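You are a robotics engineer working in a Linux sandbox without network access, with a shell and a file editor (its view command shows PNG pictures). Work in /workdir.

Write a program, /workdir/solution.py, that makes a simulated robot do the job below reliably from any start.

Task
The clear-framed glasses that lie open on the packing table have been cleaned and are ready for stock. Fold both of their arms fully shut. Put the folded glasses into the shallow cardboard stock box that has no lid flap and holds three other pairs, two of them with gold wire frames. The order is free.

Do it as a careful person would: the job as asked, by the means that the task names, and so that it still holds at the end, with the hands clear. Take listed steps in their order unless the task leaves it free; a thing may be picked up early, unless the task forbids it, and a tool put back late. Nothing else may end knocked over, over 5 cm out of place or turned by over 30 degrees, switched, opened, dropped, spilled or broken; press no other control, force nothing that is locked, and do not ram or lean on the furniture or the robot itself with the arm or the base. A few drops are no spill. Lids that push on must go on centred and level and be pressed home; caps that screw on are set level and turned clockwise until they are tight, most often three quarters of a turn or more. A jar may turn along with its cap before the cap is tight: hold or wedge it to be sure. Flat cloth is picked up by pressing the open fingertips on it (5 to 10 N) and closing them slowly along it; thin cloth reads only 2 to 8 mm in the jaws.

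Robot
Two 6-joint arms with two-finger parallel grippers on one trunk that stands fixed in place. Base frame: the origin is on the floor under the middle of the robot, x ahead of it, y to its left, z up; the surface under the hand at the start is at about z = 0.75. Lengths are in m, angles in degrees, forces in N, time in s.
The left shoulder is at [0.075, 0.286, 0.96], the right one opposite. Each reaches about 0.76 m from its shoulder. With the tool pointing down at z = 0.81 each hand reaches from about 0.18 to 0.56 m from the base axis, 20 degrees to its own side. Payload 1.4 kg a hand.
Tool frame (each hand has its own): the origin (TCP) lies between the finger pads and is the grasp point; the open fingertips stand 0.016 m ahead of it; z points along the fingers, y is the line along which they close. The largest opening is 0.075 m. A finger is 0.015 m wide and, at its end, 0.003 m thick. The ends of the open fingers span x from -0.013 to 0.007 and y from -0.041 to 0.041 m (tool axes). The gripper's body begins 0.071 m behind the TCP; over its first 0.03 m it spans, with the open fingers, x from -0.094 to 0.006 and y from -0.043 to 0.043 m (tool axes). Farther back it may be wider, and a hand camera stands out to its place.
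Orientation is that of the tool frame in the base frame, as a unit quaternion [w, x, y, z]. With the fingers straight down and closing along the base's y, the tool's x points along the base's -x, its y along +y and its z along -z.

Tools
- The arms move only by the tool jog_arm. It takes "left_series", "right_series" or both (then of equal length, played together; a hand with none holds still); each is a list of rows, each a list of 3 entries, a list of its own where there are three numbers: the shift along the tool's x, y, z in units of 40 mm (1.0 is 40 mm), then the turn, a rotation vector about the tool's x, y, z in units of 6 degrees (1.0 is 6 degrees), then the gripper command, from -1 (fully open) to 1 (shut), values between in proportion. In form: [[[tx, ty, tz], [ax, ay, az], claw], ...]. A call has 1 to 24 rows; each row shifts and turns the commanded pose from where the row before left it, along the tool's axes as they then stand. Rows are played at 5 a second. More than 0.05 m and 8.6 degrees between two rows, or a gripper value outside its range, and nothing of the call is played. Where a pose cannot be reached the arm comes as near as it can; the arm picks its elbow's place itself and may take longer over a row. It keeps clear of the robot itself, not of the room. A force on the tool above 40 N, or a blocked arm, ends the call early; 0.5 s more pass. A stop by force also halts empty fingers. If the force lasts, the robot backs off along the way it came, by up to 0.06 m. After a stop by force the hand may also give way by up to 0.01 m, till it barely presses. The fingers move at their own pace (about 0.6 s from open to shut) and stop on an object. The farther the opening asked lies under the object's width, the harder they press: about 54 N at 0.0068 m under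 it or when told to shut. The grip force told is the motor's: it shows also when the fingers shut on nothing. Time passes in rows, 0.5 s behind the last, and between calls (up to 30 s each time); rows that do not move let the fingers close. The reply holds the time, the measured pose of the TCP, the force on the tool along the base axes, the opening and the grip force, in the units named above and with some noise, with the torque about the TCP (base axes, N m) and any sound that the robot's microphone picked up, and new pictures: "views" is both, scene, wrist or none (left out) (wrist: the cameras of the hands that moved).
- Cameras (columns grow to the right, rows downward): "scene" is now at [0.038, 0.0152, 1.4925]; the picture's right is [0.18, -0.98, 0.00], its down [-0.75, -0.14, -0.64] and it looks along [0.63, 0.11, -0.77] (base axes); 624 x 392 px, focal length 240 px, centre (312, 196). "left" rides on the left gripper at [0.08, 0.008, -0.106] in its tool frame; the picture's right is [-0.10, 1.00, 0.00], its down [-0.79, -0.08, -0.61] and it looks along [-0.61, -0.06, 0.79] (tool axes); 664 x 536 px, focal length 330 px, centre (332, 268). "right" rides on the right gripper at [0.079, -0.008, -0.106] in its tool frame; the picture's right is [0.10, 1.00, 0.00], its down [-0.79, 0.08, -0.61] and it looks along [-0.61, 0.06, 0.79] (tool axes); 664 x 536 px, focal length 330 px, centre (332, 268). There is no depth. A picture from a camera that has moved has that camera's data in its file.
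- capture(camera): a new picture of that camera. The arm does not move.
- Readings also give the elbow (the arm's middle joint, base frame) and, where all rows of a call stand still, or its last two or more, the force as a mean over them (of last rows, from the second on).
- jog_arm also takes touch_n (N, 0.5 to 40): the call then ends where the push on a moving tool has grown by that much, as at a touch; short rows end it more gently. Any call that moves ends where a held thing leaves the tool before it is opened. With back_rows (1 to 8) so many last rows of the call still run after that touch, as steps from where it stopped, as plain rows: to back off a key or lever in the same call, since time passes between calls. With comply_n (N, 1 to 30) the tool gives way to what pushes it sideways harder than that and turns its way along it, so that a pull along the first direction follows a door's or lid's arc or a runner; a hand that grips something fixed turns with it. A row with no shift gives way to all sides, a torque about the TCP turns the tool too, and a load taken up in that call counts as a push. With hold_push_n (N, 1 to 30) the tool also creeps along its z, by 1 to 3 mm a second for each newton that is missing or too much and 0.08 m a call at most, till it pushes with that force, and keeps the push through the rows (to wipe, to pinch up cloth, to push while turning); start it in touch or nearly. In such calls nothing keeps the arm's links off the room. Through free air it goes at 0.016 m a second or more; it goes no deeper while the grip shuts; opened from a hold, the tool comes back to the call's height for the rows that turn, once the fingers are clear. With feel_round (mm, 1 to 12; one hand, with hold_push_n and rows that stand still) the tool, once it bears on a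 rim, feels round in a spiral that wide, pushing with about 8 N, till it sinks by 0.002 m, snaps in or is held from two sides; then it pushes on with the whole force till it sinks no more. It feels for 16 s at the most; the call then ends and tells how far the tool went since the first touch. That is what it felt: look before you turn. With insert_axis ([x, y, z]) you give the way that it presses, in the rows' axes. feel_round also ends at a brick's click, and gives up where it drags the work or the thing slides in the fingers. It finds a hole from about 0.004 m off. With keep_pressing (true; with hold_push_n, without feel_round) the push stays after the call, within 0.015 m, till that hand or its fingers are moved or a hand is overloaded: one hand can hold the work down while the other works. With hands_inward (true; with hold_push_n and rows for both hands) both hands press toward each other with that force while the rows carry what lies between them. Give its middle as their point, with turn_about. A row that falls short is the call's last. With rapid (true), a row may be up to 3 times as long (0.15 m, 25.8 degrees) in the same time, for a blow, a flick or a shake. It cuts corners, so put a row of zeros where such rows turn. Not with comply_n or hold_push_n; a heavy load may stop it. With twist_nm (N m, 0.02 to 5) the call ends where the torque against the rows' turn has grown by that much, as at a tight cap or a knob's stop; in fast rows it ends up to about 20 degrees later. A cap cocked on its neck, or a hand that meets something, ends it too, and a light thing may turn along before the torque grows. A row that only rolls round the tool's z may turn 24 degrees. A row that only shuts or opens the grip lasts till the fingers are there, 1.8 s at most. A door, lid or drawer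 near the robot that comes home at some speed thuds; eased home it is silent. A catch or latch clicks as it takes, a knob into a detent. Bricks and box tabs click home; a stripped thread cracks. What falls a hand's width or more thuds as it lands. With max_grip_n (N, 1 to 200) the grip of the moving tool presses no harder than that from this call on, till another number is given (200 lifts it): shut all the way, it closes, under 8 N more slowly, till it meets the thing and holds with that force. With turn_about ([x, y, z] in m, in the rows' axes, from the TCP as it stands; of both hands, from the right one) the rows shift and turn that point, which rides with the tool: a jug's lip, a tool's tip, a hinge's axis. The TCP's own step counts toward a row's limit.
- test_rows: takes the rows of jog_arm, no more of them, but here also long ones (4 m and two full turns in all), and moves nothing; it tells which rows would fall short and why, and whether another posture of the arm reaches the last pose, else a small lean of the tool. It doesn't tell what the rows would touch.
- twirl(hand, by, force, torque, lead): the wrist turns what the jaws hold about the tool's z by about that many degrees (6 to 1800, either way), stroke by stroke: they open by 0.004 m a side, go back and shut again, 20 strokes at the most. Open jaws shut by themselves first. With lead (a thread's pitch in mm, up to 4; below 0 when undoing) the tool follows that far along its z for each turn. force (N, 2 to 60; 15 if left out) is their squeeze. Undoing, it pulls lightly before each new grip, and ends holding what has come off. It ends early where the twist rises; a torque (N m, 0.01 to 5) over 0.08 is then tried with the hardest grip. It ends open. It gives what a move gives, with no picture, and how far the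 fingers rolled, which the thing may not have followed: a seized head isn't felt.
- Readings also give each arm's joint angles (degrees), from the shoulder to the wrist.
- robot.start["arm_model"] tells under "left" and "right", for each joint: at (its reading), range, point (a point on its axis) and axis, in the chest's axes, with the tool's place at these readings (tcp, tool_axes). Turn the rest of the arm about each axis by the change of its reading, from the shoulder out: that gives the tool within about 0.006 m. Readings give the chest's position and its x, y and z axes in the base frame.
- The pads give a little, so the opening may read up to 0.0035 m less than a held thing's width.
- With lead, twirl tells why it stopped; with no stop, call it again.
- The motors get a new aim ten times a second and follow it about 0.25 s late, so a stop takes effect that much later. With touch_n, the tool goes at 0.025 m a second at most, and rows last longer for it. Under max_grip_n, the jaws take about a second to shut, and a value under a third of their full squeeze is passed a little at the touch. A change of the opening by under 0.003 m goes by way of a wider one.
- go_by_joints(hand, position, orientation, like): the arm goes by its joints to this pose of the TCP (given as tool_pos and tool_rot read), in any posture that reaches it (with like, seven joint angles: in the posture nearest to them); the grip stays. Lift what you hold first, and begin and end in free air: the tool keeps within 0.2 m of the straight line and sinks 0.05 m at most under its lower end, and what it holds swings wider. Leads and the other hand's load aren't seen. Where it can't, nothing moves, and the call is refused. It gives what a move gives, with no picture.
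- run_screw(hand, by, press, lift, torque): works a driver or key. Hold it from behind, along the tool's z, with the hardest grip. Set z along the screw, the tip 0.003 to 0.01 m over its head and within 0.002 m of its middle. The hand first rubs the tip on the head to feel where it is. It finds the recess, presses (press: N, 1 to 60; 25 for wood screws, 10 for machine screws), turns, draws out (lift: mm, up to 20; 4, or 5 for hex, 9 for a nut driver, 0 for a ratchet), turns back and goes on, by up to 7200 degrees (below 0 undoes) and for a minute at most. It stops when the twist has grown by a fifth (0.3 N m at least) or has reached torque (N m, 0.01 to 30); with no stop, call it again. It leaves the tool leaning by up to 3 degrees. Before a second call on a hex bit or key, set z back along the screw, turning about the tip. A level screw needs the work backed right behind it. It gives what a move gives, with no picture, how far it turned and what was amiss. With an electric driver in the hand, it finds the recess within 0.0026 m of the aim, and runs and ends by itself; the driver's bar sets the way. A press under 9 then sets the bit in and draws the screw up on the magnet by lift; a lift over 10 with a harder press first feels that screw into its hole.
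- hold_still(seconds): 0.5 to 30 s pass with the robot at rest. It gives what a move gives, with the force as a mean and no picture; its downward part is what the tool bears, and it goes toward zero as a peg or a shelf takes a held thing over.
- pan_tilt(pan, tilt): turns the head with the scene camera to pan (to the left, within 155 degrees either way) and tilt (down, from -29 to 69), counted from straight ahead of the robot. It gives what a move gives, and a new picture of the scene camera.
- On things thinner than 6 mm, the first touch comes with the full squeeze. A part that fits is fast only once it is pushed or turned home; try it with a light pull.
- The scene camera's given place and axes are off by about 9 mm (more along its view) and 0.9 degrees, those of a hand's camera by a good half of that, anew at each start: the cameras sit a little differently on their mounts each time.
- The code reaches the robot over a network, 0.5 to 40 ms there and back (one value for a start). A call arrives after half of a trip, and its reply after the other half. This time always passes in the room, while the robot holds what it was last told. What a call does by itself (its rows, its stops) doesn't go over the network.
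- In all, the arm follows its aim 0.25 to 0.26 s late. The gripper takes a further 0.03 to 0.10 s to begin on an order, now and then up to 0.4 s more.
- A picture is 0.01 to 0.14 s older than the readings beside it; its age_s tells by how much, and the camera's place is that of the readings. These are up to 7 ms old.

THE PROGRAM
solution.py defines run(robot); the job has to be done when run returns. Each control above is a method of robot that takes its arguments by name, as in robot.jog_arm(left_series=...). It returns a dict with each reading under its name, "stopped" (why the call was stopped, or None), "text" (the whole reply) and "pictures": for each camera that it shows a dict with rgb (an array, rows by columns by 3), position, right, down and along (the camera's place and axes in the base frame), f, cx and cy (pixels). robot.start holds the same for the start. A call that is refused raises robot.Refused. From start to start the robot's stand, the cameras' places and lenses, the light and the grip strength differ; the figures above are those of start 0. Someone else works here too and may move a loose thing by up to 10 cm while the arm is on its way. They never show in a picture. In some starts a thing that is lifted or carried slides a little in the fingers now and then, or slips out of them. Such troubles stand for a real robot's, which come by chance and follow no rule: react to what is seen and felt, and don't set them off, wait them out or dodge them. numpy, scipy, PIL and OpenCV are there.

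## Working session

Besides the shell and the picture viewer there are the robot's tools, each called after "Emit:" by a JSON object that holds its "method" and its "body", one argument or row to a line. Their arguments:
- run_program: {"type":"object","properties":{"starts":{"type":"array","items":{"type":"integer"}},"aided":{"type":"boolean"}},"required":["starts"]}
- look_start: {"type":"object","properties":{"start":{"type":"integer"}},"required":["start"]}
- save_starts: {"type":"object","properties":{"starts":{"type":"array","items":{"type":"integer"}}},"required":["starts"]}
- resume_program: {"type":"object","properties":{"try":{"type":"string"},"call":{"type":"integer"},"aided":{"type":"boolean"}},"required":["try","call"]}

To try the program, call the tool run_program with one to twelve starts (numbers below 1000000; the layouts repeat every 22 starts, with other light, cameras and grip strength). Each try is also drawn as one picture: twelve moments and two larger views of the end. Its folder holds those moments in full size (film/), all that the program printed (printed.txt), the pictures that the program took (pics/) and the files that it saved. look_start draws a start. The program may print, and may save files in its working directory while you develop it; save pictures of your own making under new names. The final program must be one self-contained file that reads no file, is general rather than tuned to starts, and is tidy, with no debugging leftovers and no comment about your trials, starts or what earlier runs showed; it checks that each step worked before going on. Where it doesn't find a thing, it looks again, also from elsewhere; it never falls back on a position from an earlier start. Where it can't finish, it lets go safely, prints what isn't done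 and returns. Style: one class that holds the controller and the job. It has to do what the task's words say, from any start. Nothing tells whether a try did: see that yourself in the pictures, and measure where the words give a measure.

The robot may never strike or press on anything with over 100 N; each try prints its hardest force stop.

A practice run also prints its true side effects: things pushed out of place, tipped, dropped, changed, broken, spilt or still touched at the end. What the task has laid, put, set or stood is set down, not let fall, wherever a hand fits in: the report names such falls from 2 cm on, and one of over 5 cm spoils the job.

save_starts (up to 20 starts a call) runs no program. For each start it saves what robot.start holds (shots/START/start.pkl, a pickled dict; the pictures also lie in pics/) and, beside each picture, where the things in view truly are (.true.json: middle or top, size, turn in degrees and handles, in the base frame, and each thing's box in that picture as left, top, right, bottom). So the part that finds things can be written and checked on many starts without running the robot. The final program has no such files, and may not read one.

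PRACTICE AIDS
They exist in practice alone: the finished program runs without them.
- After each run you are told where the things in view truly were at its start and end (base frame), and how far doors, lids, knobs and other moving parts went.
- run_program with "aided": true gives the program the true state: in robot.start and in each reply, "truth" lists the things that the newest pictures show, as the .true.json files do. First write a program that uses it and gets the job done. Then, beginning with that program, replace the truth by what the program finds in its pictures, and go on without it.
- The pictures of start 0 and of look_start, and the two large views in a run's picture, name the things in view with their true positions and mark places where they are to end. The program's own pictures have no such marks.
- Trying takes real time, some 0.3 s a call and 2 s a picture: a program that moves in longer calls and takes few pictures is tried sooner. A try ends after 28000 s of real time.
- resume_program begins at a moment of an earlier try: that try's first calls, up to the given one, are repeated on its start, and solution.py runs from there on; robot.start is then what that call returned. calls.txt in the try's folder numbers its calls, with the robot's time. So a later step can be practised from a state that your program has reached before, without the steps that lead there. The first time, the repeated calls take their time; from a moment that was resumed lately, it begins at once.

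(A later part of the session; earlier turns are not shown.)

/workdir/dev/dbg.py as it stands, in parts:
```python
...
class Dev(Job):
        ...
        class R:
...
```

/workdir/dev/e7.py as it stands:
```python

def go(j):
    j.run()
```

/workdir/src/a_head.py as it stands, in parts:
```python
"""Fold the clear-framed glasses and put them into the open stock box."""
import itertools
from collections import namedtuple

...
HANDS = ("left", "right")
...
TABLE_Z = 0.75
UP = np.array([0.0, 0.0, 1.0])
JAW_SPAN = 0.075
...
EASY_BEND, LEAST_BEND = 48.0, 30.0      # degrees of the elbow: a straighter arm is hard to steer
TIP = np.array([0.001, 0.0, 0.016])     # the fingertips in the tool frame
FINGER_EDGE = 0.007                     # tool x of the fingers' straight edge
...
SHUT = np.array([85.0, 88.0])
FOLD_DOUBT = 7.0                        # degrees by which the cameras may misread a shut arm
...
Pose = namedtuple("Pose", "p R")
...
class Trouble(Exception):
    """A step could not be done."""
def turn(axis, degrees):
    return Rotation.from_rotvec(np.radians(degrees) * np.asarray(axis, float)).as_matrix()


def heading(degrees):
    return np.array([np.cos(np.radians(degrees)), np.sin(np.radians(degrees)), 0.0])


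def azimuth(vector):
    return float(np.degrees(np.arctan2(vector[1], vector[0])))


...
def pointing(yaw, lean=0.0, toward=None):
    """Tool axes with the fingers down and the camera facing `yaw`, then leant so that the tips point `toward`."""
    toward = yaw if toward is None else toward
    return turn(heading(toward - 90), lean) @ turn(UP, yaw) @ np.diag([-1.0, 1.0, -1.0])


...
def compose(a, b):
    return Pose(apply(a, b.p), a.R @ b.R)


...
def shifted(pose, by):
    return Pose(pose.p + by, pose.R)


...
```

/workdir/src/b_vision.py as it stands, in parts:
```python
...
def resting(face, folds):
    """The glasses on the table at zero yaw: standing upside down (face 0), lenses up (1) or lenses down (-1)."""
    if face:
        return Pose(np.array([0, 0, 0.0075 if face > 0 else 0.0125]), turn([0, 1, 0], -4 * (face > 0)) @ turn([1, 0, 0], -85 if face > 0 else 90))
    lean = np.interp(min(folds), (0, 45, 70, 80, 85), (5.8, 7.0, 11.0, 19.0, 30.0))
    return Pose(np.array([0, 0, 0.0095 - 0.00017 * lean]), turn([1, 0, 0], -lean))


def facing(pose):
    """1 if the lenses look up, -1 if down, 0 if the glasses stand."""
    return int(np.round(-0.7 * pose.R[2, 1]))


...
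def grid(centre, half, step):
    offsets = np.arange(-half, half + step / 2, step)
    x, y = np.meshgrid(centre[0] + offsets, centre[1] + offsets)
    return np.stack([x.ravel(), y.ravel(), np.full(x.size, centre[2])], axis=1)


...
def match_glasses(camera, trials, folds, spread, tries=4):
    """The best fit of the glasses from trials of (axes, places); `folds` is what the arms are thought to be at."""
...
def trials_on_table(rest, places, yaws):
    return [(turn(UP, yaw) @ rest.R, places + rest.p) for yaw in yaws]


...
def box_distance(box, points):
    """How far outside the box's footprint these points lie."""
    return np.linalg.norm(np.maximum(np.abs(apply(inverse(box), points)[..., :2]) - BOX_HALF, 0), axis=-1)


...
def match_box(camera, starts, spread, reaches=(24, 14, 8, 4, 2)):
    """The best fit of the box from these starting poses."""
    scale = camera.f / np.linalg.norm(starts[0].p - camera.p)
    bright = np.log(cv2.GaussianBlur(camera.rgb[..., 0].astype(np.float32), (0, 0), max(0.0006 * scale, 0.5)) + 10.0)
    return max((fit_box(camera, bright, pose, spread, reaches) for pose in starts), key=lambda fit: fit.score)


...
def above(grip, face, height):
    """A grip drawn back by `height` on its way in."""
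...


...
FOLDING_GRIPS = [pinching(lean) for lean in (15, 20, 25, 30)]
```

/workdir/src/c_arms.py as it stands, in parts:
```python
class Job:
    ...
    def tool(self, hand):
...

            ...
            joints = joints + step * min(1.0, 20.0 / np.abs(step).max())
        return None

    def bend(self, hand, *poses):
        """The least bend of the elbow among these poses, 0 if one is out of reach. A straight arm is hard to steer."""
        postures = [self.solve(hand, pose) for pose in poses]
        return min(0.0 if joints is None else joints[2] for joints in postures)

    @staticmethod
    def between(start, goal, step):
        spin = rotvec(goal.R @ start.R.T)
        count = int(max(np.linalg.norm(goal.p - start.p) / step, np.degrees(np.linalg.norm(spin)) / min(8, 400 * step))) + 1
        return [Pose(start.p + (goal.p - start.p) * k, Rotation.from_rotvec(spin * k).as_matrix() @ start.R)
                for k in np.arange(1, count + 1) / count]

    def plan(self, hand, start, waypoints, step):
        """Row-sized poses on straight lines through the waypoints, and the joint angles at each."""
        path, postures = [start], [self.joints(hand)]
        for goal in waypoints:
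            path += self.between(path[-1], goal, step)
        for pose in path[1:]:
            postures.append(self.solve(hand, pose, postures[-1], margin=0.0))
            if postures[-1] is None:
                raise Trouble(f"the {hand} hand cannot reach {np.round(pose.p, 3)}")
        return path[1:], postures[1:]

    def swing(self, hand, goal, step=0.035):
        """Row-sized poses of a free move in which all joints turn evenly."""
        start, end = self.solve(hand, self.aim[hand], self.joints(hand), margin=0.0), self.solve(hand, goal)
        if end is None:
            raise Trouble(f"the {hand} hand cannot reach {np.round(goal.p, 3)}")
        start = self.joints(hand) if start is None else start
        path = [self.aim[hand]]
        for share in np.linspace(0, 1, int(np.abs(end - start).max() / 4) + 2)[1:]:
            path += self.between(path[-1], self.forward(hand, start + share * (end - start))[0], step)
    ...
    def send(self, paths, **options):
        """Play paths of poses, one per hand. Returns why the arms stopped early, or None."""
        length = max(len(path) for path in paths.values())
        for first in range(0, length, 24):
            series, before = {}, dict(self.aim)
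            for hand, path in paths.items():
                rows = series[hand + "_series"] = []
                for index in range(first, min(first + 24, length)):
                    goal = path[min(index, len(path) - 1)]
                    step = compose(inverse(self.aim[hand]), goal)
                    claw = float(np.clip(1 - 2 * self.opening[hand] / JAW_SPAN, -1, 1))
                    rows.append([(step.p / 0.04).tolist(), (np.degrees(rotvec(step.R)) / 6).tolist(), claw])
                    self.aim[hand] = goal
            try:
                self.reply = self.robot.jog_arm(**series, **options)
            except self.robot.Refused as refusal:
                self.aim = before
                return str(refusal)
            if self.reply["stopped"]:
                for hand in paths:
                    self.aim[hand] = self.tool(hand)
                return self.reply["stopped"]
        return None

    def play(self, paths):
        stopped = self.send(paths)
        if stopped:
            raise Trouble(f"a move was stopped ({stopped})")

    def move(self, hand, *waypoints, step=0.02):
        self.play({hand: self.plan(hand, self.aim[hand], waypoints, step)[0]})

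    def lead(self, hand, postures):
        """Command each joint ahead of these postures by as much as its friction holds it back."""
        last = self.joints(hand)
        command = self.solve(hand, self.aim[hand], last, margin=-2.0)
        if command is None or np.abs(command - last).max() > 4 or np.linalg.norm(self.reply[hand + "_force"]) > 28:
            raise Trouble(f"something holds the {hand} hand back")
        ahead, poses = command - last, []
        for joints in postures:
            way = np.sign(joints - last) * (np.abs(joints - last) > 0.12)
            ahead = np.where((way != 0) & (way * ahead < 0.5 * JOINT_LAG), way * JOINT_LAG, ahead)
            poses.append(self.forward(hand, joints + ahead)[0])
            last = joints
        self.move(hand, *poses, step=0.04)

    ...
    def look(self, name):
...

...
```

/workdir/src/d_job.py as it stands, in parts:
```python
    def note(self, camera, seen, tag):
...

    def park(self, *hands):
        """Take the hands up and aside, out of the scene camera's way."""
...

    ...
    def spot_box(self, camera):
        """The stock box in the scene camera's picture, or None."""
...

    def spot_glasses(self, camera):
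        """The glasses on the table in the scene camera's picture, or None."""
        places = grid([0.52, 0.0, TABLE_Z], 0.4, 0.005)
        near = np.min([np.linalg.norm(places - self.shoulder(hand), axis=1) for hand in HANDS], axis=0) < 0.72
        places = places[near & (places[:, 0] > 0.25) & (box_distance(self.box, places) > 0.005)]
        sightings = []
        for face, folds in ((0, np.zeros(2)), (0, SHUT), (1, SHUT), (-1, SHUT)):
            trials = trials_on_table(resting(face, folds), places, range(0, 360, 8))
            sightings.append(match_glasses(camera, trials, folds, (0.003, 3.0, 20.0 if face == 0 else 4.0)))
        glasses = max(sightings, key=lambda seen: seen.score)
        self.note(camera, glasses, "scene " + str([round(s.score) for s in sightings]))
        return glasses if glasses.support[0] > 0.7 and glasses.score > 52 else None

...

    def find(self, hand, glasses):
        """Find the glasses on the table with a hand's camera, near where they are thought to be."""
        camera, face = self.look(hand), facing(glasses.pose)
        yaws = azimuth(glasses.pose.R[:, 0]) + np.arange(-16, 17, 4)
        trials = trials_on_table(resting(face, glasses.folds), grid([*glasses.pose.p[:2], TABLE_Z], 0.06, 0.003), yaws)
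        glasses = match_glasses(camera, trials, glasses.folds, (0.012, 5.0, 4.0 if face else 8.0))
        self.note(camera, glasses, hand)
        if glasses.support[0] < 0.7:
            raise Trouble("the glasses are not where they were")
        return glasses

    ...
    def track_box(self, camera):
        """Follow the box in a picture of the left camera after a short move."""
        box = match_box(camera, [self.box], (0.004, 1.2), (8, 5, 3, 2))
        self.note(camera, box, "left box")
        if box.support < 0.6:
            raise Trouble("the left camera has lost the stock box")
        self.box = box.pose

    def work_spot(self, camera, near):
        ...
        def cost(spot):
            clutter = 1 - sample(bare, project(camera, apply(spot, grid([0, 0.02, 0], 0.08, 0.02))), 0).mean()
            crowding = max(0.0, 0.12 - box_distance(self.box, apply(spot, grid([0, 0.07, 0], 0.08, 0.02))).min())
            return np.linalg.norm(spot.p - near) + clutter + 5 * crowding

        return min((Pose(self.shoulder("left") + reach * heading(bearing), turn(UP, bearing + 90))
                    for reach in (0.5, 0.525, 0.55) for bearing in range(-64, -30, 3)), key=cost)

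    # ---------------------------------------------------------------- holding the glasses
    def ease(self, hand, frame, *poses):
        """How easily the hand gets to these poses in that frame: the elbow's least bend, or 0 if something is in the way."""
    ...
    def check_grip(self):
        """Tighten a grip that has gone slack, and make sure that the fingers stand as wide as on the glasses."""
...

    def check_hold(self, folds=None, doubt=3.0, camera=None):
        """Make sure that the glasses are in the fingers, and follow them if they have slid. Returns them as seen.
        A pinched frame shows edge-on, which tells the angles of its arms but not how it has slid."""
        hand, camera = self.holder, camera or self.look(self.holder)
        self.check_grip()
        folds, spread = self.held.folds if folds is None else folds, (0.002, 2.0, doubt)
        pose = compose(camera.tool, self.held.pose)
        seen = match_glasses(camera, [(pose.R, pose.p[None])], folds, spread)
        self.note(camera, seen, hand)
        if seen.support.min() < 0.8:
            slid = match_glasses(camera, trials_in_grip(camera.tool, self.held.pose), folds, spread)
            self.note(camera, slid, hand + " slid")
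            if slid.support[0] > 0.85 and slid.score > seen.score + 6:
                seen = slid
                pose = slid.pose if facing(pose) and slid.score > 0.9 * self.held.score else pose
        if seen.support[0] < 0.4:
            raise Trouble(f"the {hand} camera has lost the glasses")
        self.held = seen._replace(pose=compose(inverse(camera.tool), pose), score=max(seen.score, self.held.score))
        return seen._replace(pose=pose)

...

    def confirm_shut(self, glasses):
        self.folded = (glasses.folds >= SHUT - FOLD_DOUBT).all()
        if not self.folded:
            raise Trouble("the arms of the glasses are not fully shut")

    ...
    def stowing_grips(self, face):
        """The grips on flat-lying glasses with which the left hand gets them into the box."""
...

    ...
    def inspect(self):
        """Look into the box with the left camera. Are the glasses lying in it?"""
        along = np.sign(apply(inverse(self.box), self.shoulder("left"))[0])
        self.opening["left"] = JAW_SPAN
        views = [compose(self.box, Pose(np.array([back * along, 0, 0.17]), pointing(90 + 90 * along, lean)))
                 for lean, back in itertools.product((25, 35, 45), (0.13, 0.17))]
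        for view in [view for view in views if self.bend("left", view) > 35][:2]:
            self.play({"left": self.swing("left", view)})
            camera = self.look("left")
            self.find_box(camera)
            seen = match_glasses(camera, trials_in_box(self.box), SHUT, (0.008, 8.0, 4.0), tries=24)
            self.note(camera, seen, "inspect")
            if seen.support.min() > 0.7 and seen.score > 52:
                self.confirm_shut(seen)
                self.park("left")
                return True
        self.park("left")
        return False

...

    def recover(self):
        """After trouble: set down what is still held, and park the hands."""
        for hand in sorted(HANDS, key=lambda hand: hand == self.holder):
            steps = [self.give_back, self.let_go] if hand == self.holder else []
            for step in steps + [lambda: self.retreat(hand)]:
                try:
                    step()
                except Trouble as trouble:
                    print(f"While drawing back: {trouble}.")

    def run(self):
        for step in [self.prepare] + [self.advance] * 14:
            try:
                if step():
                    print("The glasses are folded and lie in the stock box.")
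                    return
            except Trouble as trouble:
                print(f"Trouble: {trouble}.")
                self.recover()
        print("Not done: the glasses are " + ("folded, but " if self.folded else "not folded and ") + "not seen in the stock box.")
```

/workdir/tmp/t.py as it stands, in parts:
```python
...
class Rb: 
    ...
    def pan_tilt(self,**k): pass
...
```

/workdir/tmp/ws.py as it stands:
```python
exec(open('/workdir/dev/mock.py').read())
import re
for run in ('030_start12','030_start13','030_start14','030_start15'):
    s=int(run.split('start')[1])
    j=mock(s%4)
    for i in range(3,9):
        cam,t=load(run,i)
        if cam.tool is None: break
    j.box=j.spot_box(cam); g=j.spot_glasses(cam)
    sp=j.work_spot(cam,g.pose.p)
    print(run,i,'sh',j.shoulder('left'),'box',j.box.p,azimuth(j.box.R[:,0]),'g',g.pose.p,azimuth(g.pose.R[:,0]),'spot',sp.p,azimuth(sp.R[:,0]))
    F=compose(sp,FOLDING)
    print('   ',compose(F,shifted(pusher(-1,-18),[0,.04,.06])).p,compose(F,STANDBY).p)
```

View /workdir/tmp/a.png

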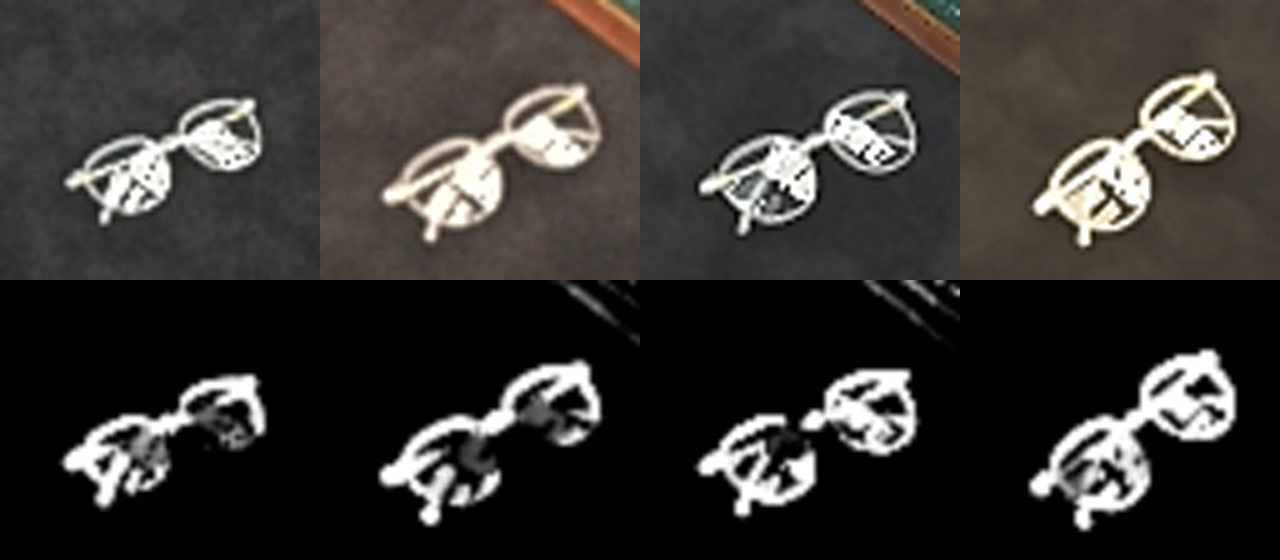

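```bash
cd /workdir
python3 - <<'E'
import re
def sub(f,a,b):
    s=open(f).read(); assert s.count(a)==1,(f,a,s.count(a)); open(f,'w').write(s.replace(a,b))
C='src/c_arms.py'; D='src/d_job.py'; A='src/a_head.py'
sub(C,'''                return self.reply["stopped"]
        return None
''','''                return self.reply["stopped"]
            for hand in [hand for hand in paths if f"{hand} hand out of reach" in self.reply["text"]]:
                self.resync(hand)
        return None

    def resync(self, hand):
        """A row that falls short changes the commanded pose: make the measured one the command."""
        self.aim[hand] = self.tool(hand)
        with contextlib.suppress(self.robot.Refused):
            self.reply = self.robot.go_by_joints(hand=hand, position=self.reply[hand + "_tool_pos"],
                                                 orientation=self.reply[hand + "_tool_rot"], like=self.reply[hand + "_joint angles"])
''')
sub(A,'import itertools\n','import contextlib\nimport itertools\n')
sub(A,'TIP = np.array','NEAREST_WORK = 0.475                    # nearer to the trunk, the hand that folds would meet it\nTIP = np.array')
sub(C,'np.abs(command - last).max() > 4 or','np.abs(command - last).max() > 7 or')
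sub(D,'''            return np.linalg.norm(spot.p - near) + clutter + 5 * crowding

        return min((Pose(self.shoulder("left") + reach * heading(bearing), turn(UP, bearing + 90))
                    for reach in (0.5, 0.525, 0.55) for bearing in range(-64, -30, 3)), key=cost)
''','''            return np.linalg.norm(spot.p - near) + clutter + 5 * crowding + 2 * max(0.0, np.linalg.norm(spot.p - shoulder) - 0.55)

        shoulder = self.shoulder("left")
        spots = [Pose(shoulder + reach * heading(bearing), turn(UP, bearing + 90))
                 for reach in np.arange(0.5, 0.6, 0.0125) for bearing in range(-56, -26, 2)]
        return min((spot for spot in spots if spot.p[0] > NEAREST_WORK), key=cost)
''')
sub(D,'''        box = match_box(camera, [self.box], (0.004, 1.2), (8, 5, 3, 2))
''','''        starts = [shifted(self.box, shift) for height in (-0.006, 0, 0.006) for shift in grid(height * UP, 0.006, 0.006)]
        box = match_box(camera, starts, (0.004, 1.2), (8, 5, 3, 2))
''')
s=open(D).read()
a=s.index('    def spot_glasses('); b=s.index('    def find(self')
s=s[:a]+'''    def spot_glasses(self, camera, places, spread):
        """The glasses at one of these places on the table, or None; and whether it is plain how they lie."""
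        near = np.min([np.linalg.norm(places - self.shoulder(hand), axis=1) for hand in HANDS], axis=0) < 0.72
        places = places[near & (places[:, 0] > 0.25) & (box_distance(self.box, places) > 0.005)]
        sightings = []
        for face, folds in ((0, np.zeros(2)), (0, SHUT), (1, SHUT), (-1, SHUT)):
            trials = trials_on_table(resting(face, folds), places, range(0, 360, 8))
            sightings.append(match_glasses(camera, trials, folds, (*spread, 4.0 if face else 20.0)))
        best = max(sightings, key=lambda seen: seen.score)
        self.note(camera, best, "scene " + str([round(s.score) for s in sightings]))
        if best.support[0] < 0.7 or best.score < 52:
            return None, False
        rivals = [seen.score for seen in sightings if facing(seen.pose) != facing(best.pose)]
        return best, best.score > max(rivals + [58]) + 12

    def look_closer(self, place):
        """Search the table around this place with a hand's camera. Returns the glasses or None."""
        place = np.r_[place[:2], TABLE_Z]
        for lean, hand in itertools.product((15, 30, 45), HANDS):
            bearing = azimuth(place - self.shoulder(hand))
            view = Pose(place - 0.03 * heading(bearing) + 0.12 * UP, pointing(bearing, lean))
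            if self.bend(hand, view) > LEAST_BEND:
                self.opening[hand] = JAW_SPAN
                self.play({hand: self.swing(hand, view)})
                camera = self.look(hand)
                self.park(hand)
                return self.spot_glasses(camera, grid(place, 0.12, 0.003), (0.012, 5.0))[0]
        return None

    def survey(self):
        """Look over the table, in other directions and from close by too if need be.
        Returns the picture, and the glasses or None."""
        self.box, glasses, plain = None, None, False
        for pan, tilt in ((0, 54), (-25, 50), (25, 50)):
            self.robot.pan_tilt(pan=pan, tilt=tilt)
            camera = self.look("scene")
            self.box = self.box or self.spot_box(camera)
            if self.box:
                glasses, plain = self.spot_glasses(camera, grid([0.52, 0.0, TABLE_Z], 0.4, 0.005), (0.003, 3.0))
            if glasses:
                break
        if self.box is None:
            raise Trouble("the stock box is not to be seen")
        likely = glasses.pose if glasses else self.safe_place
        return camera, self.look_closer(likely.p) if likely and not plain else glasses

'''+s[b:]
open(D,'w').write(s)
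sub(D,'''    def confirm_shut(self, glasses):
        self.folded = (glasses.folds >= SHUT - FOLD_DOUBT).all()''','''    def confirm_shut(self, glasses, doubt=FOLD_DOUBT):
        self.folded = (glasses.folds >= SHUT - doubt).all()''')
sub(D,'''                self.confirm_shut(seen)
''','''                self.confirm_shut(seen, 2 * FOLD_DOUBT)
''')
sub(D,'''        self.check_grip()
        now = compose(self.tool(self.holder), self.held.pose)
''','''        self.check_grip()
        self.move(self.holder, self.tool(self.holder))
        now = compose(self.tool(self.holder), self.held.pose)
''')
s=open(D).read()
a=s.index('    def recover('); b=s.index('    def run(self')
s=s[:a]+'''    @staticmethod
    def attempt(step, *arguments):
        try:
            step(*arguments)
        except Trouble as trouble:
            print(f"While drawing back: {trouble}.")
            return False
        return True

    def recover(self):
        """After trouble: set down what is still held, and park the hands."""
        for hand in sorted(HANDS, key=lambda hand: hand == self.holder):
            if hand == self.holder:
                if not self.attempt(self.give_back):
                    self.attempt(self.give_back)
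                self.attempt(self.let_go)
            self.attempt(self.retreat, hand)

'''+s[b:]
open(D,'w').write(s)
E
sed -i 's/j.box=j.spot_box(cam); g=j.spot_glasses(cam)/j.box=j.spot_box(cam); g,pl=j.spot_glasses(cam,grid([.52,0,.75],.4,.005),(.003,3.))/' tmp/ws.py
cat >> tmp/ws.py <<'E'
    st=compose(Pose(sp.p, turn(UP, azimuth(sp.p - j.shoulder("right")) + 100)), resting(0, SHUT))
    ly=compose(Pose(sp.p+0.02*st.R[:,1]*[1,1,0], turn(UP, azimuth(sp.p - j.shoulder("right")) + 100)), resting(1, SHUT))
    gs=j.stowing_grips(1)
    print('   ',pl,np.linalg.norm(sp.p-j.shoulder('left')),[round(j.ease('left',ly,g_,above(g_,1,.07))) for g_ in gs],[round(j.ease('right',F,g_)) for g_ in FOLDING_GRIPS])
E
python3 tmp/ws.py
```

```text
030_start12 3 sh [0.06 0.3  0.75] box [0.705 0.078 0.75 ] -45.07529816529392 g [ 0.58  -0.17   0.759] 50.01636782617885 spot [ 0.483 -0.108  0.75 ] 46.0
    [ 0.337 -0.101  0.858] [ 0.373 -0.003  0.896]
    True 0.5874999999999997 [48, 0, 48, 0] [48, 48, 48, 48]
030_start13 3 sh [0.06 0.3  0.75] box [0.692 0.165 0.75 ] -44.94010556362969 g [ 0.565 -0.081  0.758] 50.11931091220256 spot [ 0.494 -0.039  0.75 ] 52.0
    [ 0.348 -0.047  0.858] [0.374 0.055 0.896]
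    True 0.5499999999999998 [48, 0, 48, 0, 48, 0] [48, 48, 48, 48]
030_start14 3 sh [0.06 0.3  0.75] box [0.62  0.151 0.75 ] -44.980366201728486 g [ 0.493 -0.092  0.758] 49.573055003677005 spot [ 0.483 -0.108  0.75 ] 46.0
    [ 0.337 -0.101  0.858] [ 0.373 -0.003  0.896]
    True 0.5874999999999997 [48, 0, 48, 0, 48, 0, 48, 0] [48, 48, 48, 48]
030_start15 3 sh [0.06 0.3  0.75] box [0.666 0.124 0.75 ] -45.15537545951083 g [ 0.534 -0.122  0.76 ] 49.67578329289299 spot [ 0.482 -0.108  0.75 ] 46.0
    [ 0.336 -0.101  0.858] [ 0.373 -0.003  0.896]
    True 0.5874999999999997 [48, 0, 48, 0, 48, 0, 48, 0] [48, 48, 48, 48]
```

```bash
cd /workdir && cat src/*.py dev/dbg.py dev/e7.py > solution.py && python3 -c "import ast;ast.parse(open('solution.py').read())"
```

```text
(no output)
```

Emit:
{"method": "run_program", "body": {
  "starts": [16,18,19,20,21,23],
  "aided": true
}}

```text
start 16: the program ran to its end; ended at 278 s after 238 calls; force stops 0; side effects: none; picture: runs/034_start16/film.png
truly, at the start (base frame, m): right temple arm middle [0.559, -0.068, 0.758], turned to 0.5 degrees (shut 88.0, open 0.0); left temple arm middle [0.477, -0.164, 0.757], turned to 4.0 degrees (shut 85.0, open 0.0); clear glasses middle [0.568, -0.16, 0.773], turned -129.0 degrees; left stock box top [0.694, 0.086, 0.753], turned -135.0 degrees; gold wire glasses middle [0.636, 0.144, 0.766], turned -133.0 degrees
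truly, at the end (base frame, m): right temple arm middle [0.658, 0.078, 0.78], turned to 87.6 degrees (shut 88.0, open 0.0); left temple arm middle [0.665, 0.072, 0.773], turned to 85.0 degrees (shut 85.0, open 0.0); clear glasses middle [0.654, 0.068, 0.782], turned -51.0 degrees; left stock box top [0.694, 0.086, 0.753], turned -135.0 degrees; clear plastic bag middle [0.458, -0.55, 0.758], its own corners [[0.398, -0.456, 0.759], [0.348, -0.533, 0.762], [0.523, -0.647, 0.753], [0.573, -0.57, 0.759]], 100% lying open; clear plastic bag middle [0.477, -0.529, 0.753], its own corners [[0.426, -0.429, 0.755], [0.369, -0.5, 0.751], [0.532, -0.633, 0.751], [0.589, -0.561, 0.755]], 100% lying open; clear plastic bag middle [0.461, -0.551, 0.755], its own corners [[0.386, -0.468, 0.754], [0.351, -0.551, 0.764], [0.54, -0.637, 0.753], [0.578, -0.553, 0.759]], 100% lying open; clear plastic bag middle [0.483, -0.578, 0.761], its own corners [[0.4, -0.505, 0.761], [0.373, -0.592, 0.765], [0.571, -0.655, 0.761], [0.599, -0.567, 0.762]], 100% lying open; black mailer pile middle [0.364, -0.64, 0.758], turned -142.0 degrees; black mailer bag middle [0.323, -0.681, 0.77], its own corners [[0.292, -0.512, 0.77], [0.174, -0.596, 0.771], [0.359, -0.857, 0.77], [0.477, -0.773, 0.771]], 100% lying open; black mailer bag middle [0.321, -0.678, 0.767], its own corners [[0.282, -0.51, 0.767], [0.168, -0.6, 0.767], [0.365, -0.852, 0.767], [0.479, -0.762, 0.768]], 100% lying open
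truly, parts that move: right temple arm turns from 88 (shut) to 0 (open) degrees: 0.5 at the start, 0.5 to 87.7 on the way, 87.6 at the end; left temple arm turns from 85 (shut) to 0 (open) degrees: 4 at the start, 4 to 85 on the way, 85 at the end; corner tab turns from 0 (shut) to 90 (open) degrees: 0 at the start, 0 to 0 on the way, 0 at the end; corner tab turns from 0 (shut) to 90 (open) degrees: 5 at the start, 0 to 5 on the way, 0 at the end; box near end wall turns from 0 (shut) to 90 (open) degrees: 3 at the start, 3 to 3 on the way, 3 at the end; box front wall turns from 0 (shut) to 90 (open) degrees: 0 at the start, 0 to 0 on the way, 0 at the end; box front wall turns from 0 (shut) to 90 (open) degrees: -0 at the start, -0 to -0 on the way, -0 at the end; right temple arm turns from 88 (shut) to 0 (open) degrees: 0.5 at the start, 0.5 to 0.5 on the way, 0.5 at the end
Trouble: the glasses are not in the left hand.
While drawing back: the glasses are not in the left hand.
While drawing back: the glasses are not in the left hand.
The glasses are folded and lie in the stock box.

start 18: the program ran to its end; ended at 291 s after 254 calls; force stops 0; side effects: none; picture: runs/034_start18/film.png
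truly, at the start (base frame, m): right temple arm middle [0.489, 0.003, 0.758], turned to 0.5 degrees (shut 88.0, open 0.0); left temple arm middle [0.406, -0.093, 0.757], turned to 4.0 degrees (shut 85.0, open 0.0); clear glasses middle [0.498, -0.089, 0.773], turned -130.0 degrees; left stock box top [0.623, 0.156, 0.753], turned -135.0 degrees; gold wire glasses middle [0.565, 0.214, 0.766], turned -133.0 degrees; left temple arm middle [0.57, 0.204, 0.755], turned to 85.0 degrees (shut 85.0, open 0.0); right temple arm middle [0.576, 0.212, 0.761], turned to 87.6 degrees (shut 88.0, open 0.0); gold pilot sunglasses middle [0.615, 0.165, 0.766], turned -137.0 degrees; left stock box middle [0.623, 0.156, 0.779], turned -135.0 degrees; brown oval glasses middle [0.664, 0.115, 0.766], turned -135.0 degrees; left temple arm middle [0.668, 0.106, 0.755], turned to 85.0 degrees (shut 85.0, open 0.0); right temple arm middle [0.674, 0.113, 0.761], turned to 87.6 degrees (shut 88.0, open 0.0)
truly, at the end (base frame, m): right temple arm middle [0.584, 0.148, 0.779], turned to 87.7 degrees (shut 88.0, open 0.0); left temple arm middle [0.592, 0.142, 0.773], turned to 85.0 degrees (shut 85.0, open 0.0); clear glasses middle [0.582, 0.137, 0.782], turned -43.0 degrees; left stock box top [0.623, 0.156, 0.753], turned -135.0 degrees; clear plastic bag middle [0.387, -0.479, 0.758], its own corners [[0.327, -0.385, 0.759], [0.277, -0.462, 0.762], [0.452, -0.576, 0.753], [0.503, -0.5, 0.759]], 100% lying open; clear plastic bag middle [0.406, -0.458, 0.753], its own corners [[0.356, -0.358, 0.755], [0.298, -0.429, 0.751], [0.461, -0.562, 0.751], [0.518, -0.491, 0.755]], 100% lying open; clear plastic bag middle [0.39, -0.48, 0.755], its own corners [[0.315, -0.397, 0.754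], [0.28, -0.481, 0.764], [0.47, -0.566, 0.753], [0.507, -0.482, 0.759]], 100% lying open; clear plastic bag middle [0.412, -0.508, 0.761], its own corners [[0.329, -0.434, 0.761], [0.302, -0.521, 0.765], [0.5, -0.584, 0.761], [0.528, -0.497, 0.762]], 100% lying open; black lens cloth middle [0.55, -0.411, 0.754], its own corners [[0.536, -0.321, 0.752], [0.557, -0.398, 0.753], [0.553, -0.494, 0.769], [0.558, -0.417, 0.753]], 73% lying open; black mailer pile middle [0.294, -0.569, 0.758], turned -142.0 degrees; black mailer bag middle [0.252, -0.61, 0.77], its own corners [[0.221, -0.441, 0.77], [0.103, -0.525, 0.771], [0.288, -0.786, 0.77], [0.406, -0.702, 0.771]], 100% lying open; black mailer bag middle [0.25, -0.607, 0.767], its own corners [[0.211, -0.44, 0.767], [0.097, -0.529, 0.767], [0.294, -0.781, 0.767], [0.408, -0.692, 0.768]], 100% lying open; cutting mat middle [0.597, -0.335, 0.751], turned -135.0 degrees; pink square glasses middle [0.582, -0.571, 0.768], turned -135.0 degrees; right stock box flap middle [0.677, -0.549, 0.841], turned to -3.0 degrees (shut 90.0, open 0.0)
truly, parts that move: right temple arm turns from 88 (shut) to 0 (open) degrees: 0.5 at the start, 0.5 to 0.5 on the way, 0.5 at the end; left temple arm turns from 85 (shut) to 0 (open) degrees: 4 at the start, 4 to 4 on the way, 4 at the end; left temple arm turns from 85 (shut) to 0 (open) degrees: 85 at the start, 85 to 85 on the way, 85 at the end; right temple arm turns from 88 (shut) to 0 (open) degrees: 87.6 at the start, 87.6 to 87.6 on the way, 87.6 at the end; left temple arm turns from 85 (shut) to 0 (open) degrees: 85 at the start, 85 to 85 on the way, 85 at the end; right temple arm turns from 88 (shut) to 0 (open) degrees: 87.6 at the start, 87.6 to 87.7 on the way, 87.6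 at the end; right temple arm turns from 88 (shut) to 0 (open) degrees: 0.5 at the start, 0.5 to 87.7 on the way, 87.7 at the end; left temple arm turns from 85 (shut) to 0 (open) degrees: 4 at the start, 4 to 85 on the way, 85 at the end
Trouble: a move was stopped (stopped in row 3 (left hand): the held thing left the tool; the commanded pose is now the measured one).
While drawing back: the glasses are not in the left hand.
While drawing back: the glasses are not in the left hand.
The glasses are folded and lie in the stock box.

start 19: the program ran to its end; ended at 230 s after 212 calls; force stops 0; side effects: none; picture: runs/034_start19/film.png
truly, at the start (base frame, m): right temple arm middle [0.524, -0.032, 0.758], turned to 0.5 degrees (shut 88.0, open 0.0); left temple arm middle [0.442, -0.129, 0.757], turned to 4.0 degrees (shut 85.0, open 0.0); clear glasses middle [0.533, -0.124, 0.773], turned -129.0 degrees; left stock box top [0.658, 0.121, 0.753], turned -135.0 degrees; gold wire glasses middle [0.601, 0.179, 0.766], turned -133.0 degrees; left temple arm middle [0.605, 0.169, 0.755], turned to 85.0 degrees (shut 85.0, open 0.0); right temple arm middle [0.612, 0.176, 0.761], turned to 87.6 degrees (shut 88.0, open 0.0); clear plastic bag middle [0.441, -0.494, 0.753], its own corners [[0.391, -0.394, 0.755], [0.333, -0.465, 0.751], [0.496, -0.597, 0.751], [0.554, -0.526, 0.755]], 100% lying open; clear plastic bag middle [0.423, -0.514, 0.758], its own corners [[0.362, -0.42, 0.759], [0.313, -0.497, 0.762], [0.488, -0.612, 0.753], [0.538, -0.535, 0.759]], 100% lying open; clear plastic bag middle [0.426, -0.515, 0.755], its own corners [[0.351, -0.432, 0.754], [0.315, -0.516, 0.764], [0.505, -0.601, 0.753], [0.543, -0.518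, 0.759]], 100% lying open
truly, at the end (base frame, m): right temple arm middle [0.617, 0.113, 0.783], turned to 87.7 degrees (shut 88.0, open 0.0); left temple arm middle [0.627, 0.11, 0.777], turned to 85.0 degrees (shut 85.0, open 0.0); clear glasses middle [0.614, 0.102, 0.781], turned -40.0 degrees; left stock box top [0.658, 0.121, 0.753], turned -135.0 degrees; clear plastic bag middle [0.423, -0.514, 0.758], its own corners [[0.362, -0.42, 0.759], [0.313, -0.497, 0.762], [0.488, -0.612, 0.753], [0.538, -0.535, 0.759]], 100% lying open; clear plastic bag middle [0.441, -0.494, 0.753], its own corners [[0.391, -0.394, 0.755], [0.333, -0.465, 0.751], [0.496, -0.597, 0.751], [0.554, -0.526, 0.755]], 100% lying open; clear plastic bag middle [0.426, -0.515, 0.755], its own corners [[0.351, -0.432, 0.754], [0.315, -0.516, 0.764], [0.505, -0.601, 0.753], [0.543, -0.518, 0.759]], 100% lying open; clear plastic bag middle [0.448, -0.543, 0.761], its own corners [[0.364, -0.469, 0.761], [0.337, -0.557, 0.765], [0.536, -0.619, 0.761], [0.564, -0.532, 0.762]], 100% lying open; black mailer pile middle [0.329, -0.604, 0.758], turned -142.0 degrees; black lens cloth middle [0.585, -0.446, 0.754], its own corners [[0.572, -0.356, 0.752], [0.592, -0.434, 0.753], [0.589, -0.529, 0.769], [0.593, -0.453, 0.753]], 73% lying open; black mailer bag middle [0.288, -0.646, 0.77], its own corners [[0.257, -0.476, 0.77], [0.139, -0.56, 0.771], [0.324, -0.821, 0.77], [0.442, -0.737, 0.771]], 100% lying open; black mailer bag middle [0.286, -0.643, 0.767], its own corners [[0.246, -0.475, 0.767], [0.132, -0.564, 0.767], [0.33, -0.816, 0.767], [0.444, -0.727, 0.768]], 100% lying open
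truly, parts that move: right temple arm turns from 88 (shut) to 0 (open) degrees: 0.5 at the start, 0.5 to 0.5 on the way, 0.5 at the end; left temple arm turns from 85 (shut) to 0 (open) degrees: 4 at the start, 4 to 4 on the way, 4 at the end; left temple arm turns from 85 (shut) to 0 (open) degrees: 85 at the start, 85 to 85 on the way, 85 at the end; right temple arm turns from 88 (shut) to 0 (open) degrees: 87.6 at the start, 87.6 to 87.7 on the way, 87.7 at the end; right temple arm turns from 88 (shut) to 0 (open) degrees: 0.5 at the start, 0.5 to 87.7 on the way, 87.7 at the end; left temple arm turns from 85 (shut) to 0 (open) degrees: 4 at the start, 4 to 85 on the way, 85 at the end; corner tab turns from 0 (shut) to 90 (open) degrees: 0 at the start, 0 to 0 on the way, 0 at the end; corner tab turns from 0 (shut) to 90 (open) degrees: 5 at the start, 0 to 5 on the way, 0 at the end
The glasses are folded and lie in the stock box.

start 20: the program ran to its end; ended at 224 s after 206 calls; force stops 0; side effects: none; picture: runs/034_start20/film.png
truly, at the start (base frame, m): right temple arm middle [0.489, 0.003, 0.758], turned to 0.5 degrees (shut 88.0, open 0.0); left temple arm middle [0.406, -0.093, 0.757], turned to 4.0 degrees (shut 85.0, open 0.0); clear glasses middle [0.498, -0.089, 0.773], turned -130.0 degrees; left stock box top [0.623, 0.156, 0.753], turned -135.0 degrees; gold wire glasses middle [0.565, 0.214, 0.766], turned -133.0 degrees; left temple arm middle [0.57, 0.204, 0.755], turned to 85.0 degrees (shut 85.0, open 0.0); right temple arm middle [0.576, 0.212, 0.761], turned to 87.6 degrees (shut 88.0, open 0.0); clear plastic bag middle [0.406, -0.458, 0.753], its own corners [[0.356, -0.358, 0.755], [0.298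, -0.429, 0.751], [0.461, -0.562, 0.751], [0.518, -0.491, 0.755]], 100% lying open; gold pilot sunglasses middle [0.615, 0.165, 0.766], turned -137.0 degrees; cutting mat middle [0.597, -0.335, 0.751], turned -135.0 degrees; clear plastic bag middle [0.387, -0.479, 0.758], its own corners [[0.327, -0.385, 0.759], [0.277, -0.462, 0.762], [0.452, -0.576, 0.753], [0.503, -0.5, 0.759]], 100% lying open; left stock box middle [0.623, 0.156, 0.779], turned -135.0 degrees; clear plastic bag middle [0.39, -0.48, 0.755], its own corners [[0.315, -0.397, 0.754], [0.28, -0.481, 0.764], [0.47, -0.566, 0.753], [0.507, -0.482, 0.759]], 100% lying open; black lens cloth middle [0.55, -0.411, 0.754], its own corners [[0.536, -0.321, 0.752], [0.557, -0.398, 0.753], [0.553, -0.494, 0.769], [0.558, -0.417, 0.753]], 73% lying open
truly, at the end (base frame, m): right temple arm middle [0.589, 0.149, 0.779], turned to 87.7 degrees (shut 88.0, open 0.0); left temple arm middle [0.596, 0.143, 0.773], turned to 85.0 degrees (shut 85.0, open 0.0); clear glasses middle [0.585, 0.139, 0.783], turned -46.0 degrees; left stock box top [0.623, 0.156, 0.753], turned -135.0 degrees; clear plastic bag middle [0.387, -0.479, 0.758], its own corners [[0.327, -0.385, 0.759], [0.277, -0.462, 0.762], [0.452, -0.576, 0.753], [0.503, -0.5, 0.759]], 100% lying open; clear plastic bag middle [0.406, -0.458, 0.753], its own corners [[0.356, -0.358, 0.755], [0.298, -0.429, 0.751], [0.461, -0.562, 0.751], [0.518, -0.491, 0.755]], 100% lying open; clear plastic bag middle [0.39, -0.48, 0.755], its own corners [[0.315, -0.397, 0.754], [0.28, -0.481, 0.764], [0.47, -0.566, 0.753], [0.507, -0.482, 0.759]], 100% lying open; clear plastic bag middle [0.412, -0.508, 0.761], its own corners [[0.329, -0.434, 0.761], [0.302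, -0.521, 0.765], [0.5, -0.584, 0.761], [0.528, -0.497, 0.762]], 100% lying open; black lens cloth middle [0.55, -0.411, 0.754], its own corners [[0.536, -0.321, 0.752], [0.557, -0.398, 0.753], [0.553, -0.494, 0.769], [0.558, -0.417, 0.753]], 73% lying open; black mailer pile middle [0.294, -0.569, 0.758], turned -142.0 degrees; black mailer bag middle [0.252, -0.61, 0.77], its own corners [[0.221, -0.441, 0.77], [0.103, -0.525, 0.771], [0.288, -0.786, 0.77], [0.406, -0.702, 0.771]], 100% lying open; black mailer bag middle [0.25, -0.607, 0.767], its own corners [[0.211, -0.44, 0.767], [0.097, -0.529, 0.767], [0.294, -0.781, 0.767], [0.408, -0.692, 0.768]], 100% lying open; cutting mat middle [0.597, -0.335, 0.751], turned -135.0 degrees; pink square glasses middle [0.582, -0.571, 0.768], turned -135.0 degrees; gold wire glasses middle [0.565, 0.214, 0.766], turned -133.0 degrees; right stock box flap middle [0.677, -0.549, 0.841], turned to -3.0 degrees (shut 90.0, open 0.0)
truly, parts that move: right temple arm turns from 88 (shut) to 0 (open) degrees: 0.5 at the start, 0.5 to 0.5 on the way, 0.5 at the end; left temple arm turns from 85 (shut) to 0 (open) degrees: 4 at the start, 4 to 4 on the way, 4 at the end; left temple arm turns from 85 (shut) to 0 (open) degrees: 85 at the start, 85 to 85 on the way, 85 at the end; right temple arm turns from 88 (shut) to 0 (open) degrees: 87.6 at the start, 87.6 to 87.6 on the way, 87.6 at the end; right temple arm turns from 88 (shut) to 0 (open) degrees: 0.5 at the start, 0.5 to 87.7 on the way, 87.7 at the end; left temple arm turns from 85 (shut) to 0 (open) degrees: 4 at the start, 4 to 85 on the way, 85 at the end; right stock box flap turns from 90 (shut) to 0 (open) degrees: -3 at the start, -3 to -3 on the way, -3 at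 the end; corner tab turns from 0 (shut) to 90 (open) degrees: 0 at the start, 0 to 0 on the way, 0 at the end
The glasses are folded and lie in the stock box.

start 21: the program ran to its end; ended at 246 s after 230 calls; force stops 0; side effects: none; picture: runs/034_start21/film.png
truly, at the start (base frame, m): right temple arm middle [0.524, -0.032, 0.758], turned to 0.5 degrees (shut 88.0, open 0.0); left temple arm middle [0.442, -0.129, 0.757], turned to 4.0 degrees (shut 85.0, open 0.0); clear glasses middle [0.533, -0.124, 0.773], turned -129.0 degrees; left stock box top [0.658, 0.121, 0.753], turned -135.0 degrees; gold wire glasses middle [0.601, 0.179, 0.766], turned -133.0 degrees; left temple arm middle [0.605, 0.169, 0.755], turned to 85.0 degrees (shut 85.0, open 0.0); right temple arm middle [0.612, 0.176, 0.761], turned to 87.6 degrees (shut 88.0, open 0.0); clear plastic bag middle [0.441, -0.494, 0.753], its own corners [[0.391, -0.394, 0.755], [0.333, -0.465, 0.751], [0.496, -0.597, 0.751], [0.554, -0.526, 0.755]], 100% lying open
truly, at the end (base frame, m): right temple arm middle [0.623, 0.111, 0.779], turned to 87.7 degrees (shut 88.0, open 0.0); left temple arm middle [0.631, 0.105, 0.773], turned to 85.0 degrees (shut 85.0, open 0.0); clear glasses middle [0.62, 0.101, 0.782], turned -45.0 degrees; left stock box top [0.658, 0.121, 0.753], turned -135.0 degrees; clear plastic bag middle [0.423, -0.514, 0.758], its own corners [[0.362, -0.42, 0.759], [0.313, -0.497, 0.762], [0.488, -0.612, 0.753], [0.538, -0.535, 0.759]], 100% lying open; clear plastic bag middle [0.441, -0.494, 0.753], its own corners [[0.391, -0.394, 0.755], [0.333, -0.465, 0.751], [0.496, -0.597, 0.751], [0.554, -0.526, 0.755]], 100% lying open; clear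 plastic bag middle [0.426, -0.515, 0.755], its own corners [[0.351, -0.432, 0.754], [0.315, -0.516, 0.764], [0.505, -0.601, 0.753], [0.543, -0.518, 0.759]], 100% lying open; clear plastic bag middle [0.448, -0.543, 0.761], its own corners [[0.364, -0.469, 0.761], [0.337, -0.557, 0.765], [0.536, -0.619, 0.761], [0.564, -0.532, 0.762]], 100% lying open; black mailer pile middle [0.329, -0.604, 0.758], turned -142.0 degrees; black mailer bag middle [0.288, -0.646, 0.77], its own corners [[0.257, -0.476, 0.77], [0.139, -0.56, 0.771], [0.324, -0.821, 0.77], [0.442, -0.737, 0.771]], 100% lying open; black lens cloth middle [0.585, -0.446, 0.754], its own corners [[0.572, -0.356, 0.752], [0.592, -0.434, 0.753], [0.589, -0.529, 0.769], [0.593, -0.453, 0.753]], 73% lying open; black mailer bag middle [0.286, -0.643, 0.767], its own corners [[0.246, -0.475, 0.767], [0.132, -0.564, 0.767], [0.33, -0.816, 0.767], [0.444, -0.727, 0.768]], 100% lying open
truly, parts that move: right temple arm turns from 88 (shut) to 0 (open) degrees: 0.5 at the start, 0.5 to 0.5 on the way, 0.5 at the end; left temple arm turns from 85 (shut) to 0 (open) degrees: 4 at the start, 4 to 4 on the way, 4 at the end; left temple arm turns from 85 (shut) to 0 (open) degrees: 85 at the start, 85 to 85 on the way, 85 at the end; right temple arm turns from 88 (shut) to 0 (open) degrees: 87.6 at the start, 87.6 to 87.6 on the way, 87.6 at the end; right temple arm turns from 88 (shut) to 0 (open) degrees: 0.5 at the start, 0.5 to 87.7 on the way, 87.7 at the end; left temple arm turns from 85 (shut) to 0 (open) degrees: 4 at the start, 3.9 to 85 on the way, 85 at the end; corner tab turns from 0 (shut) to 90 (open) degrees: 0 at the start, 0 to 0 on the way, 0 at the end; corner tab turns from 0 (shut) to 90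 (open) degrees: 5 at the start, 0 to 5 on the way, 5 at the end
The glasses are folded and lie in the stock box.

start 23: the program ran to its end; ended at 231 s after 206 calls; force stops 0; side effects: none; picture: runs/034_start23/film.png
truly, at the start (base frame, m): right temple arm middle [0.559, 0.003, 0.758], turned to 0.5 degrees (shut 88.0, open 0.0); left temple arm middle [0.477, -0.093, 0.757], turned to 4.0 degrees (shut 85.0, open 0.0); clear glasses middle [0.568, -0.089, 0.773], turned -129.0 degrees; left stock box top [0.694, 0.156, 0.753], turned -135.0 degrees; gold wire glasses middle [0.636, 0.214, 0.766], turned -133.0 degrees; left temple arm middle [0.64, 0.204, 0.755], turned to 85.0 degrees (shut 85.0, open 0.0); right temple arm middle [0.647, 0.212, 0.761], turned to 87.6 degrees (shut 88.0, open 0.0); gold pilot sunglasses middle [0.686, 0.165, 0.766], turned -137.0 degrees
truly, at the end (base frame, m): right temple arm middle [0.652, 0.147, 0.782], turned to 87.6 degrees (shut 88.0, open 0.0); left temple arm middle [0.662, 0.143, 0.777], turned to 85.0 degrees (shut 85.0, open 0.0); clear glasses middle [0.649, 0.136, 0.78], turned -41.0 degrees; left stock box top [0.694, 0.156, 0.753], turned -135.0 degrees; clear plastic bag middle [0.458, -0.479, 0.758], its own corners [[0.398, -0.385, 0.759], [0.348, -0.462, 0.762], [0.523, -0.576, 0.753], [0.573, -0.5, 0.759]], 100% lying open; clear plastic bag middle [0.461, -0.48, 0.755], its own corners [[0.386, -0.397, 0.754], [0.351, -0.48, 0.764], [0.54, -0.566, 0.753], [0.578, -0.482, 0.759]], 100% lying open; clear plastic bag middle [0.477, -0.458, 0.753], its own corners [[0.426, -0.358, 0.755], [0.369, -0.429, 0.751], [0.532, -0.562, 0.751], [0.589, -0.491, 0.755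]], 100% lying open; clear plastic bag middle [0.483, -0.508, 0.761], its own corners [[0.4, -0.434, 0.761], [0.373, -0.521, 0.765], [0.571, -0.584, 0.761], [0.599, -0.497, 0.762]], 100% lying open; black mailer pile middle [0.364, -0.569, 0.758], turned -142.0 degrees; black mailer bag middle [0.323, -0.61, 0.77], its own corners [[0.292, -0.441, 0.77], [0.174, -0.525, 0.771], [0.359, -0.786, 0.77], [0.477, -0.702, 0.771]], 100% lying open; black mailer bag middle [0.321, -0.607, 0.767], its own corners [[0.282, -0.44, 0.767], [0.168, -0.529, 0.767], [0.365, -0.781, 0.767], [0.479, -0.691, 0.768]], 100% lying open; black lens cloth middle [0.62, -0.411, 0.754], its own corners [[0.607, -0.321, 0.752], [0.628, -0.398, 0.753], [0.624, -0.494, 0.769], [0.629, -0.417, 0.753]], 73% lying open
truly, parts that move: right temple arm turns from 88 (shut) to 0 (open) degrees: 0.5 at the start, 0.5 to 0.5 on the way, 0.5 at the end; left temple arm turns from 85 (shut) to 0 (open) degrees: 4 at the start, 4 to 4 on the way, 4 at the end; left temple arm turns from 85 (shut) to 0 (open) degrees: 85 at the start, 85 to 85 on the way, 85 at the end; right temple arm turns from 88 (shut) to 0 (open) degrees: 87.6 at the start, 87.6 to 87.6 on the way, 87.6 at the end; right temple arm turns from 88 (shut) to 0 (open) degrees: 0.5 at the start, 0.5 to 87.7 on the way, 87.6 at the end; left temple arm turns from 85 (shut) to 0 (open) degrees: 4 at the start, 4 to 85 on the way, 85 at the end; corner tab turns from 0 (shut) to 90 (open) degrees: 0 at the start, 0 to 0 on the way, 0 at the end; corner tab turns from 0 (shut) to 90 (open) degrees: 5 at the start, 0 to 5 on the way, 0 at the end
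The glasses are folded and lie in the stock box.
```

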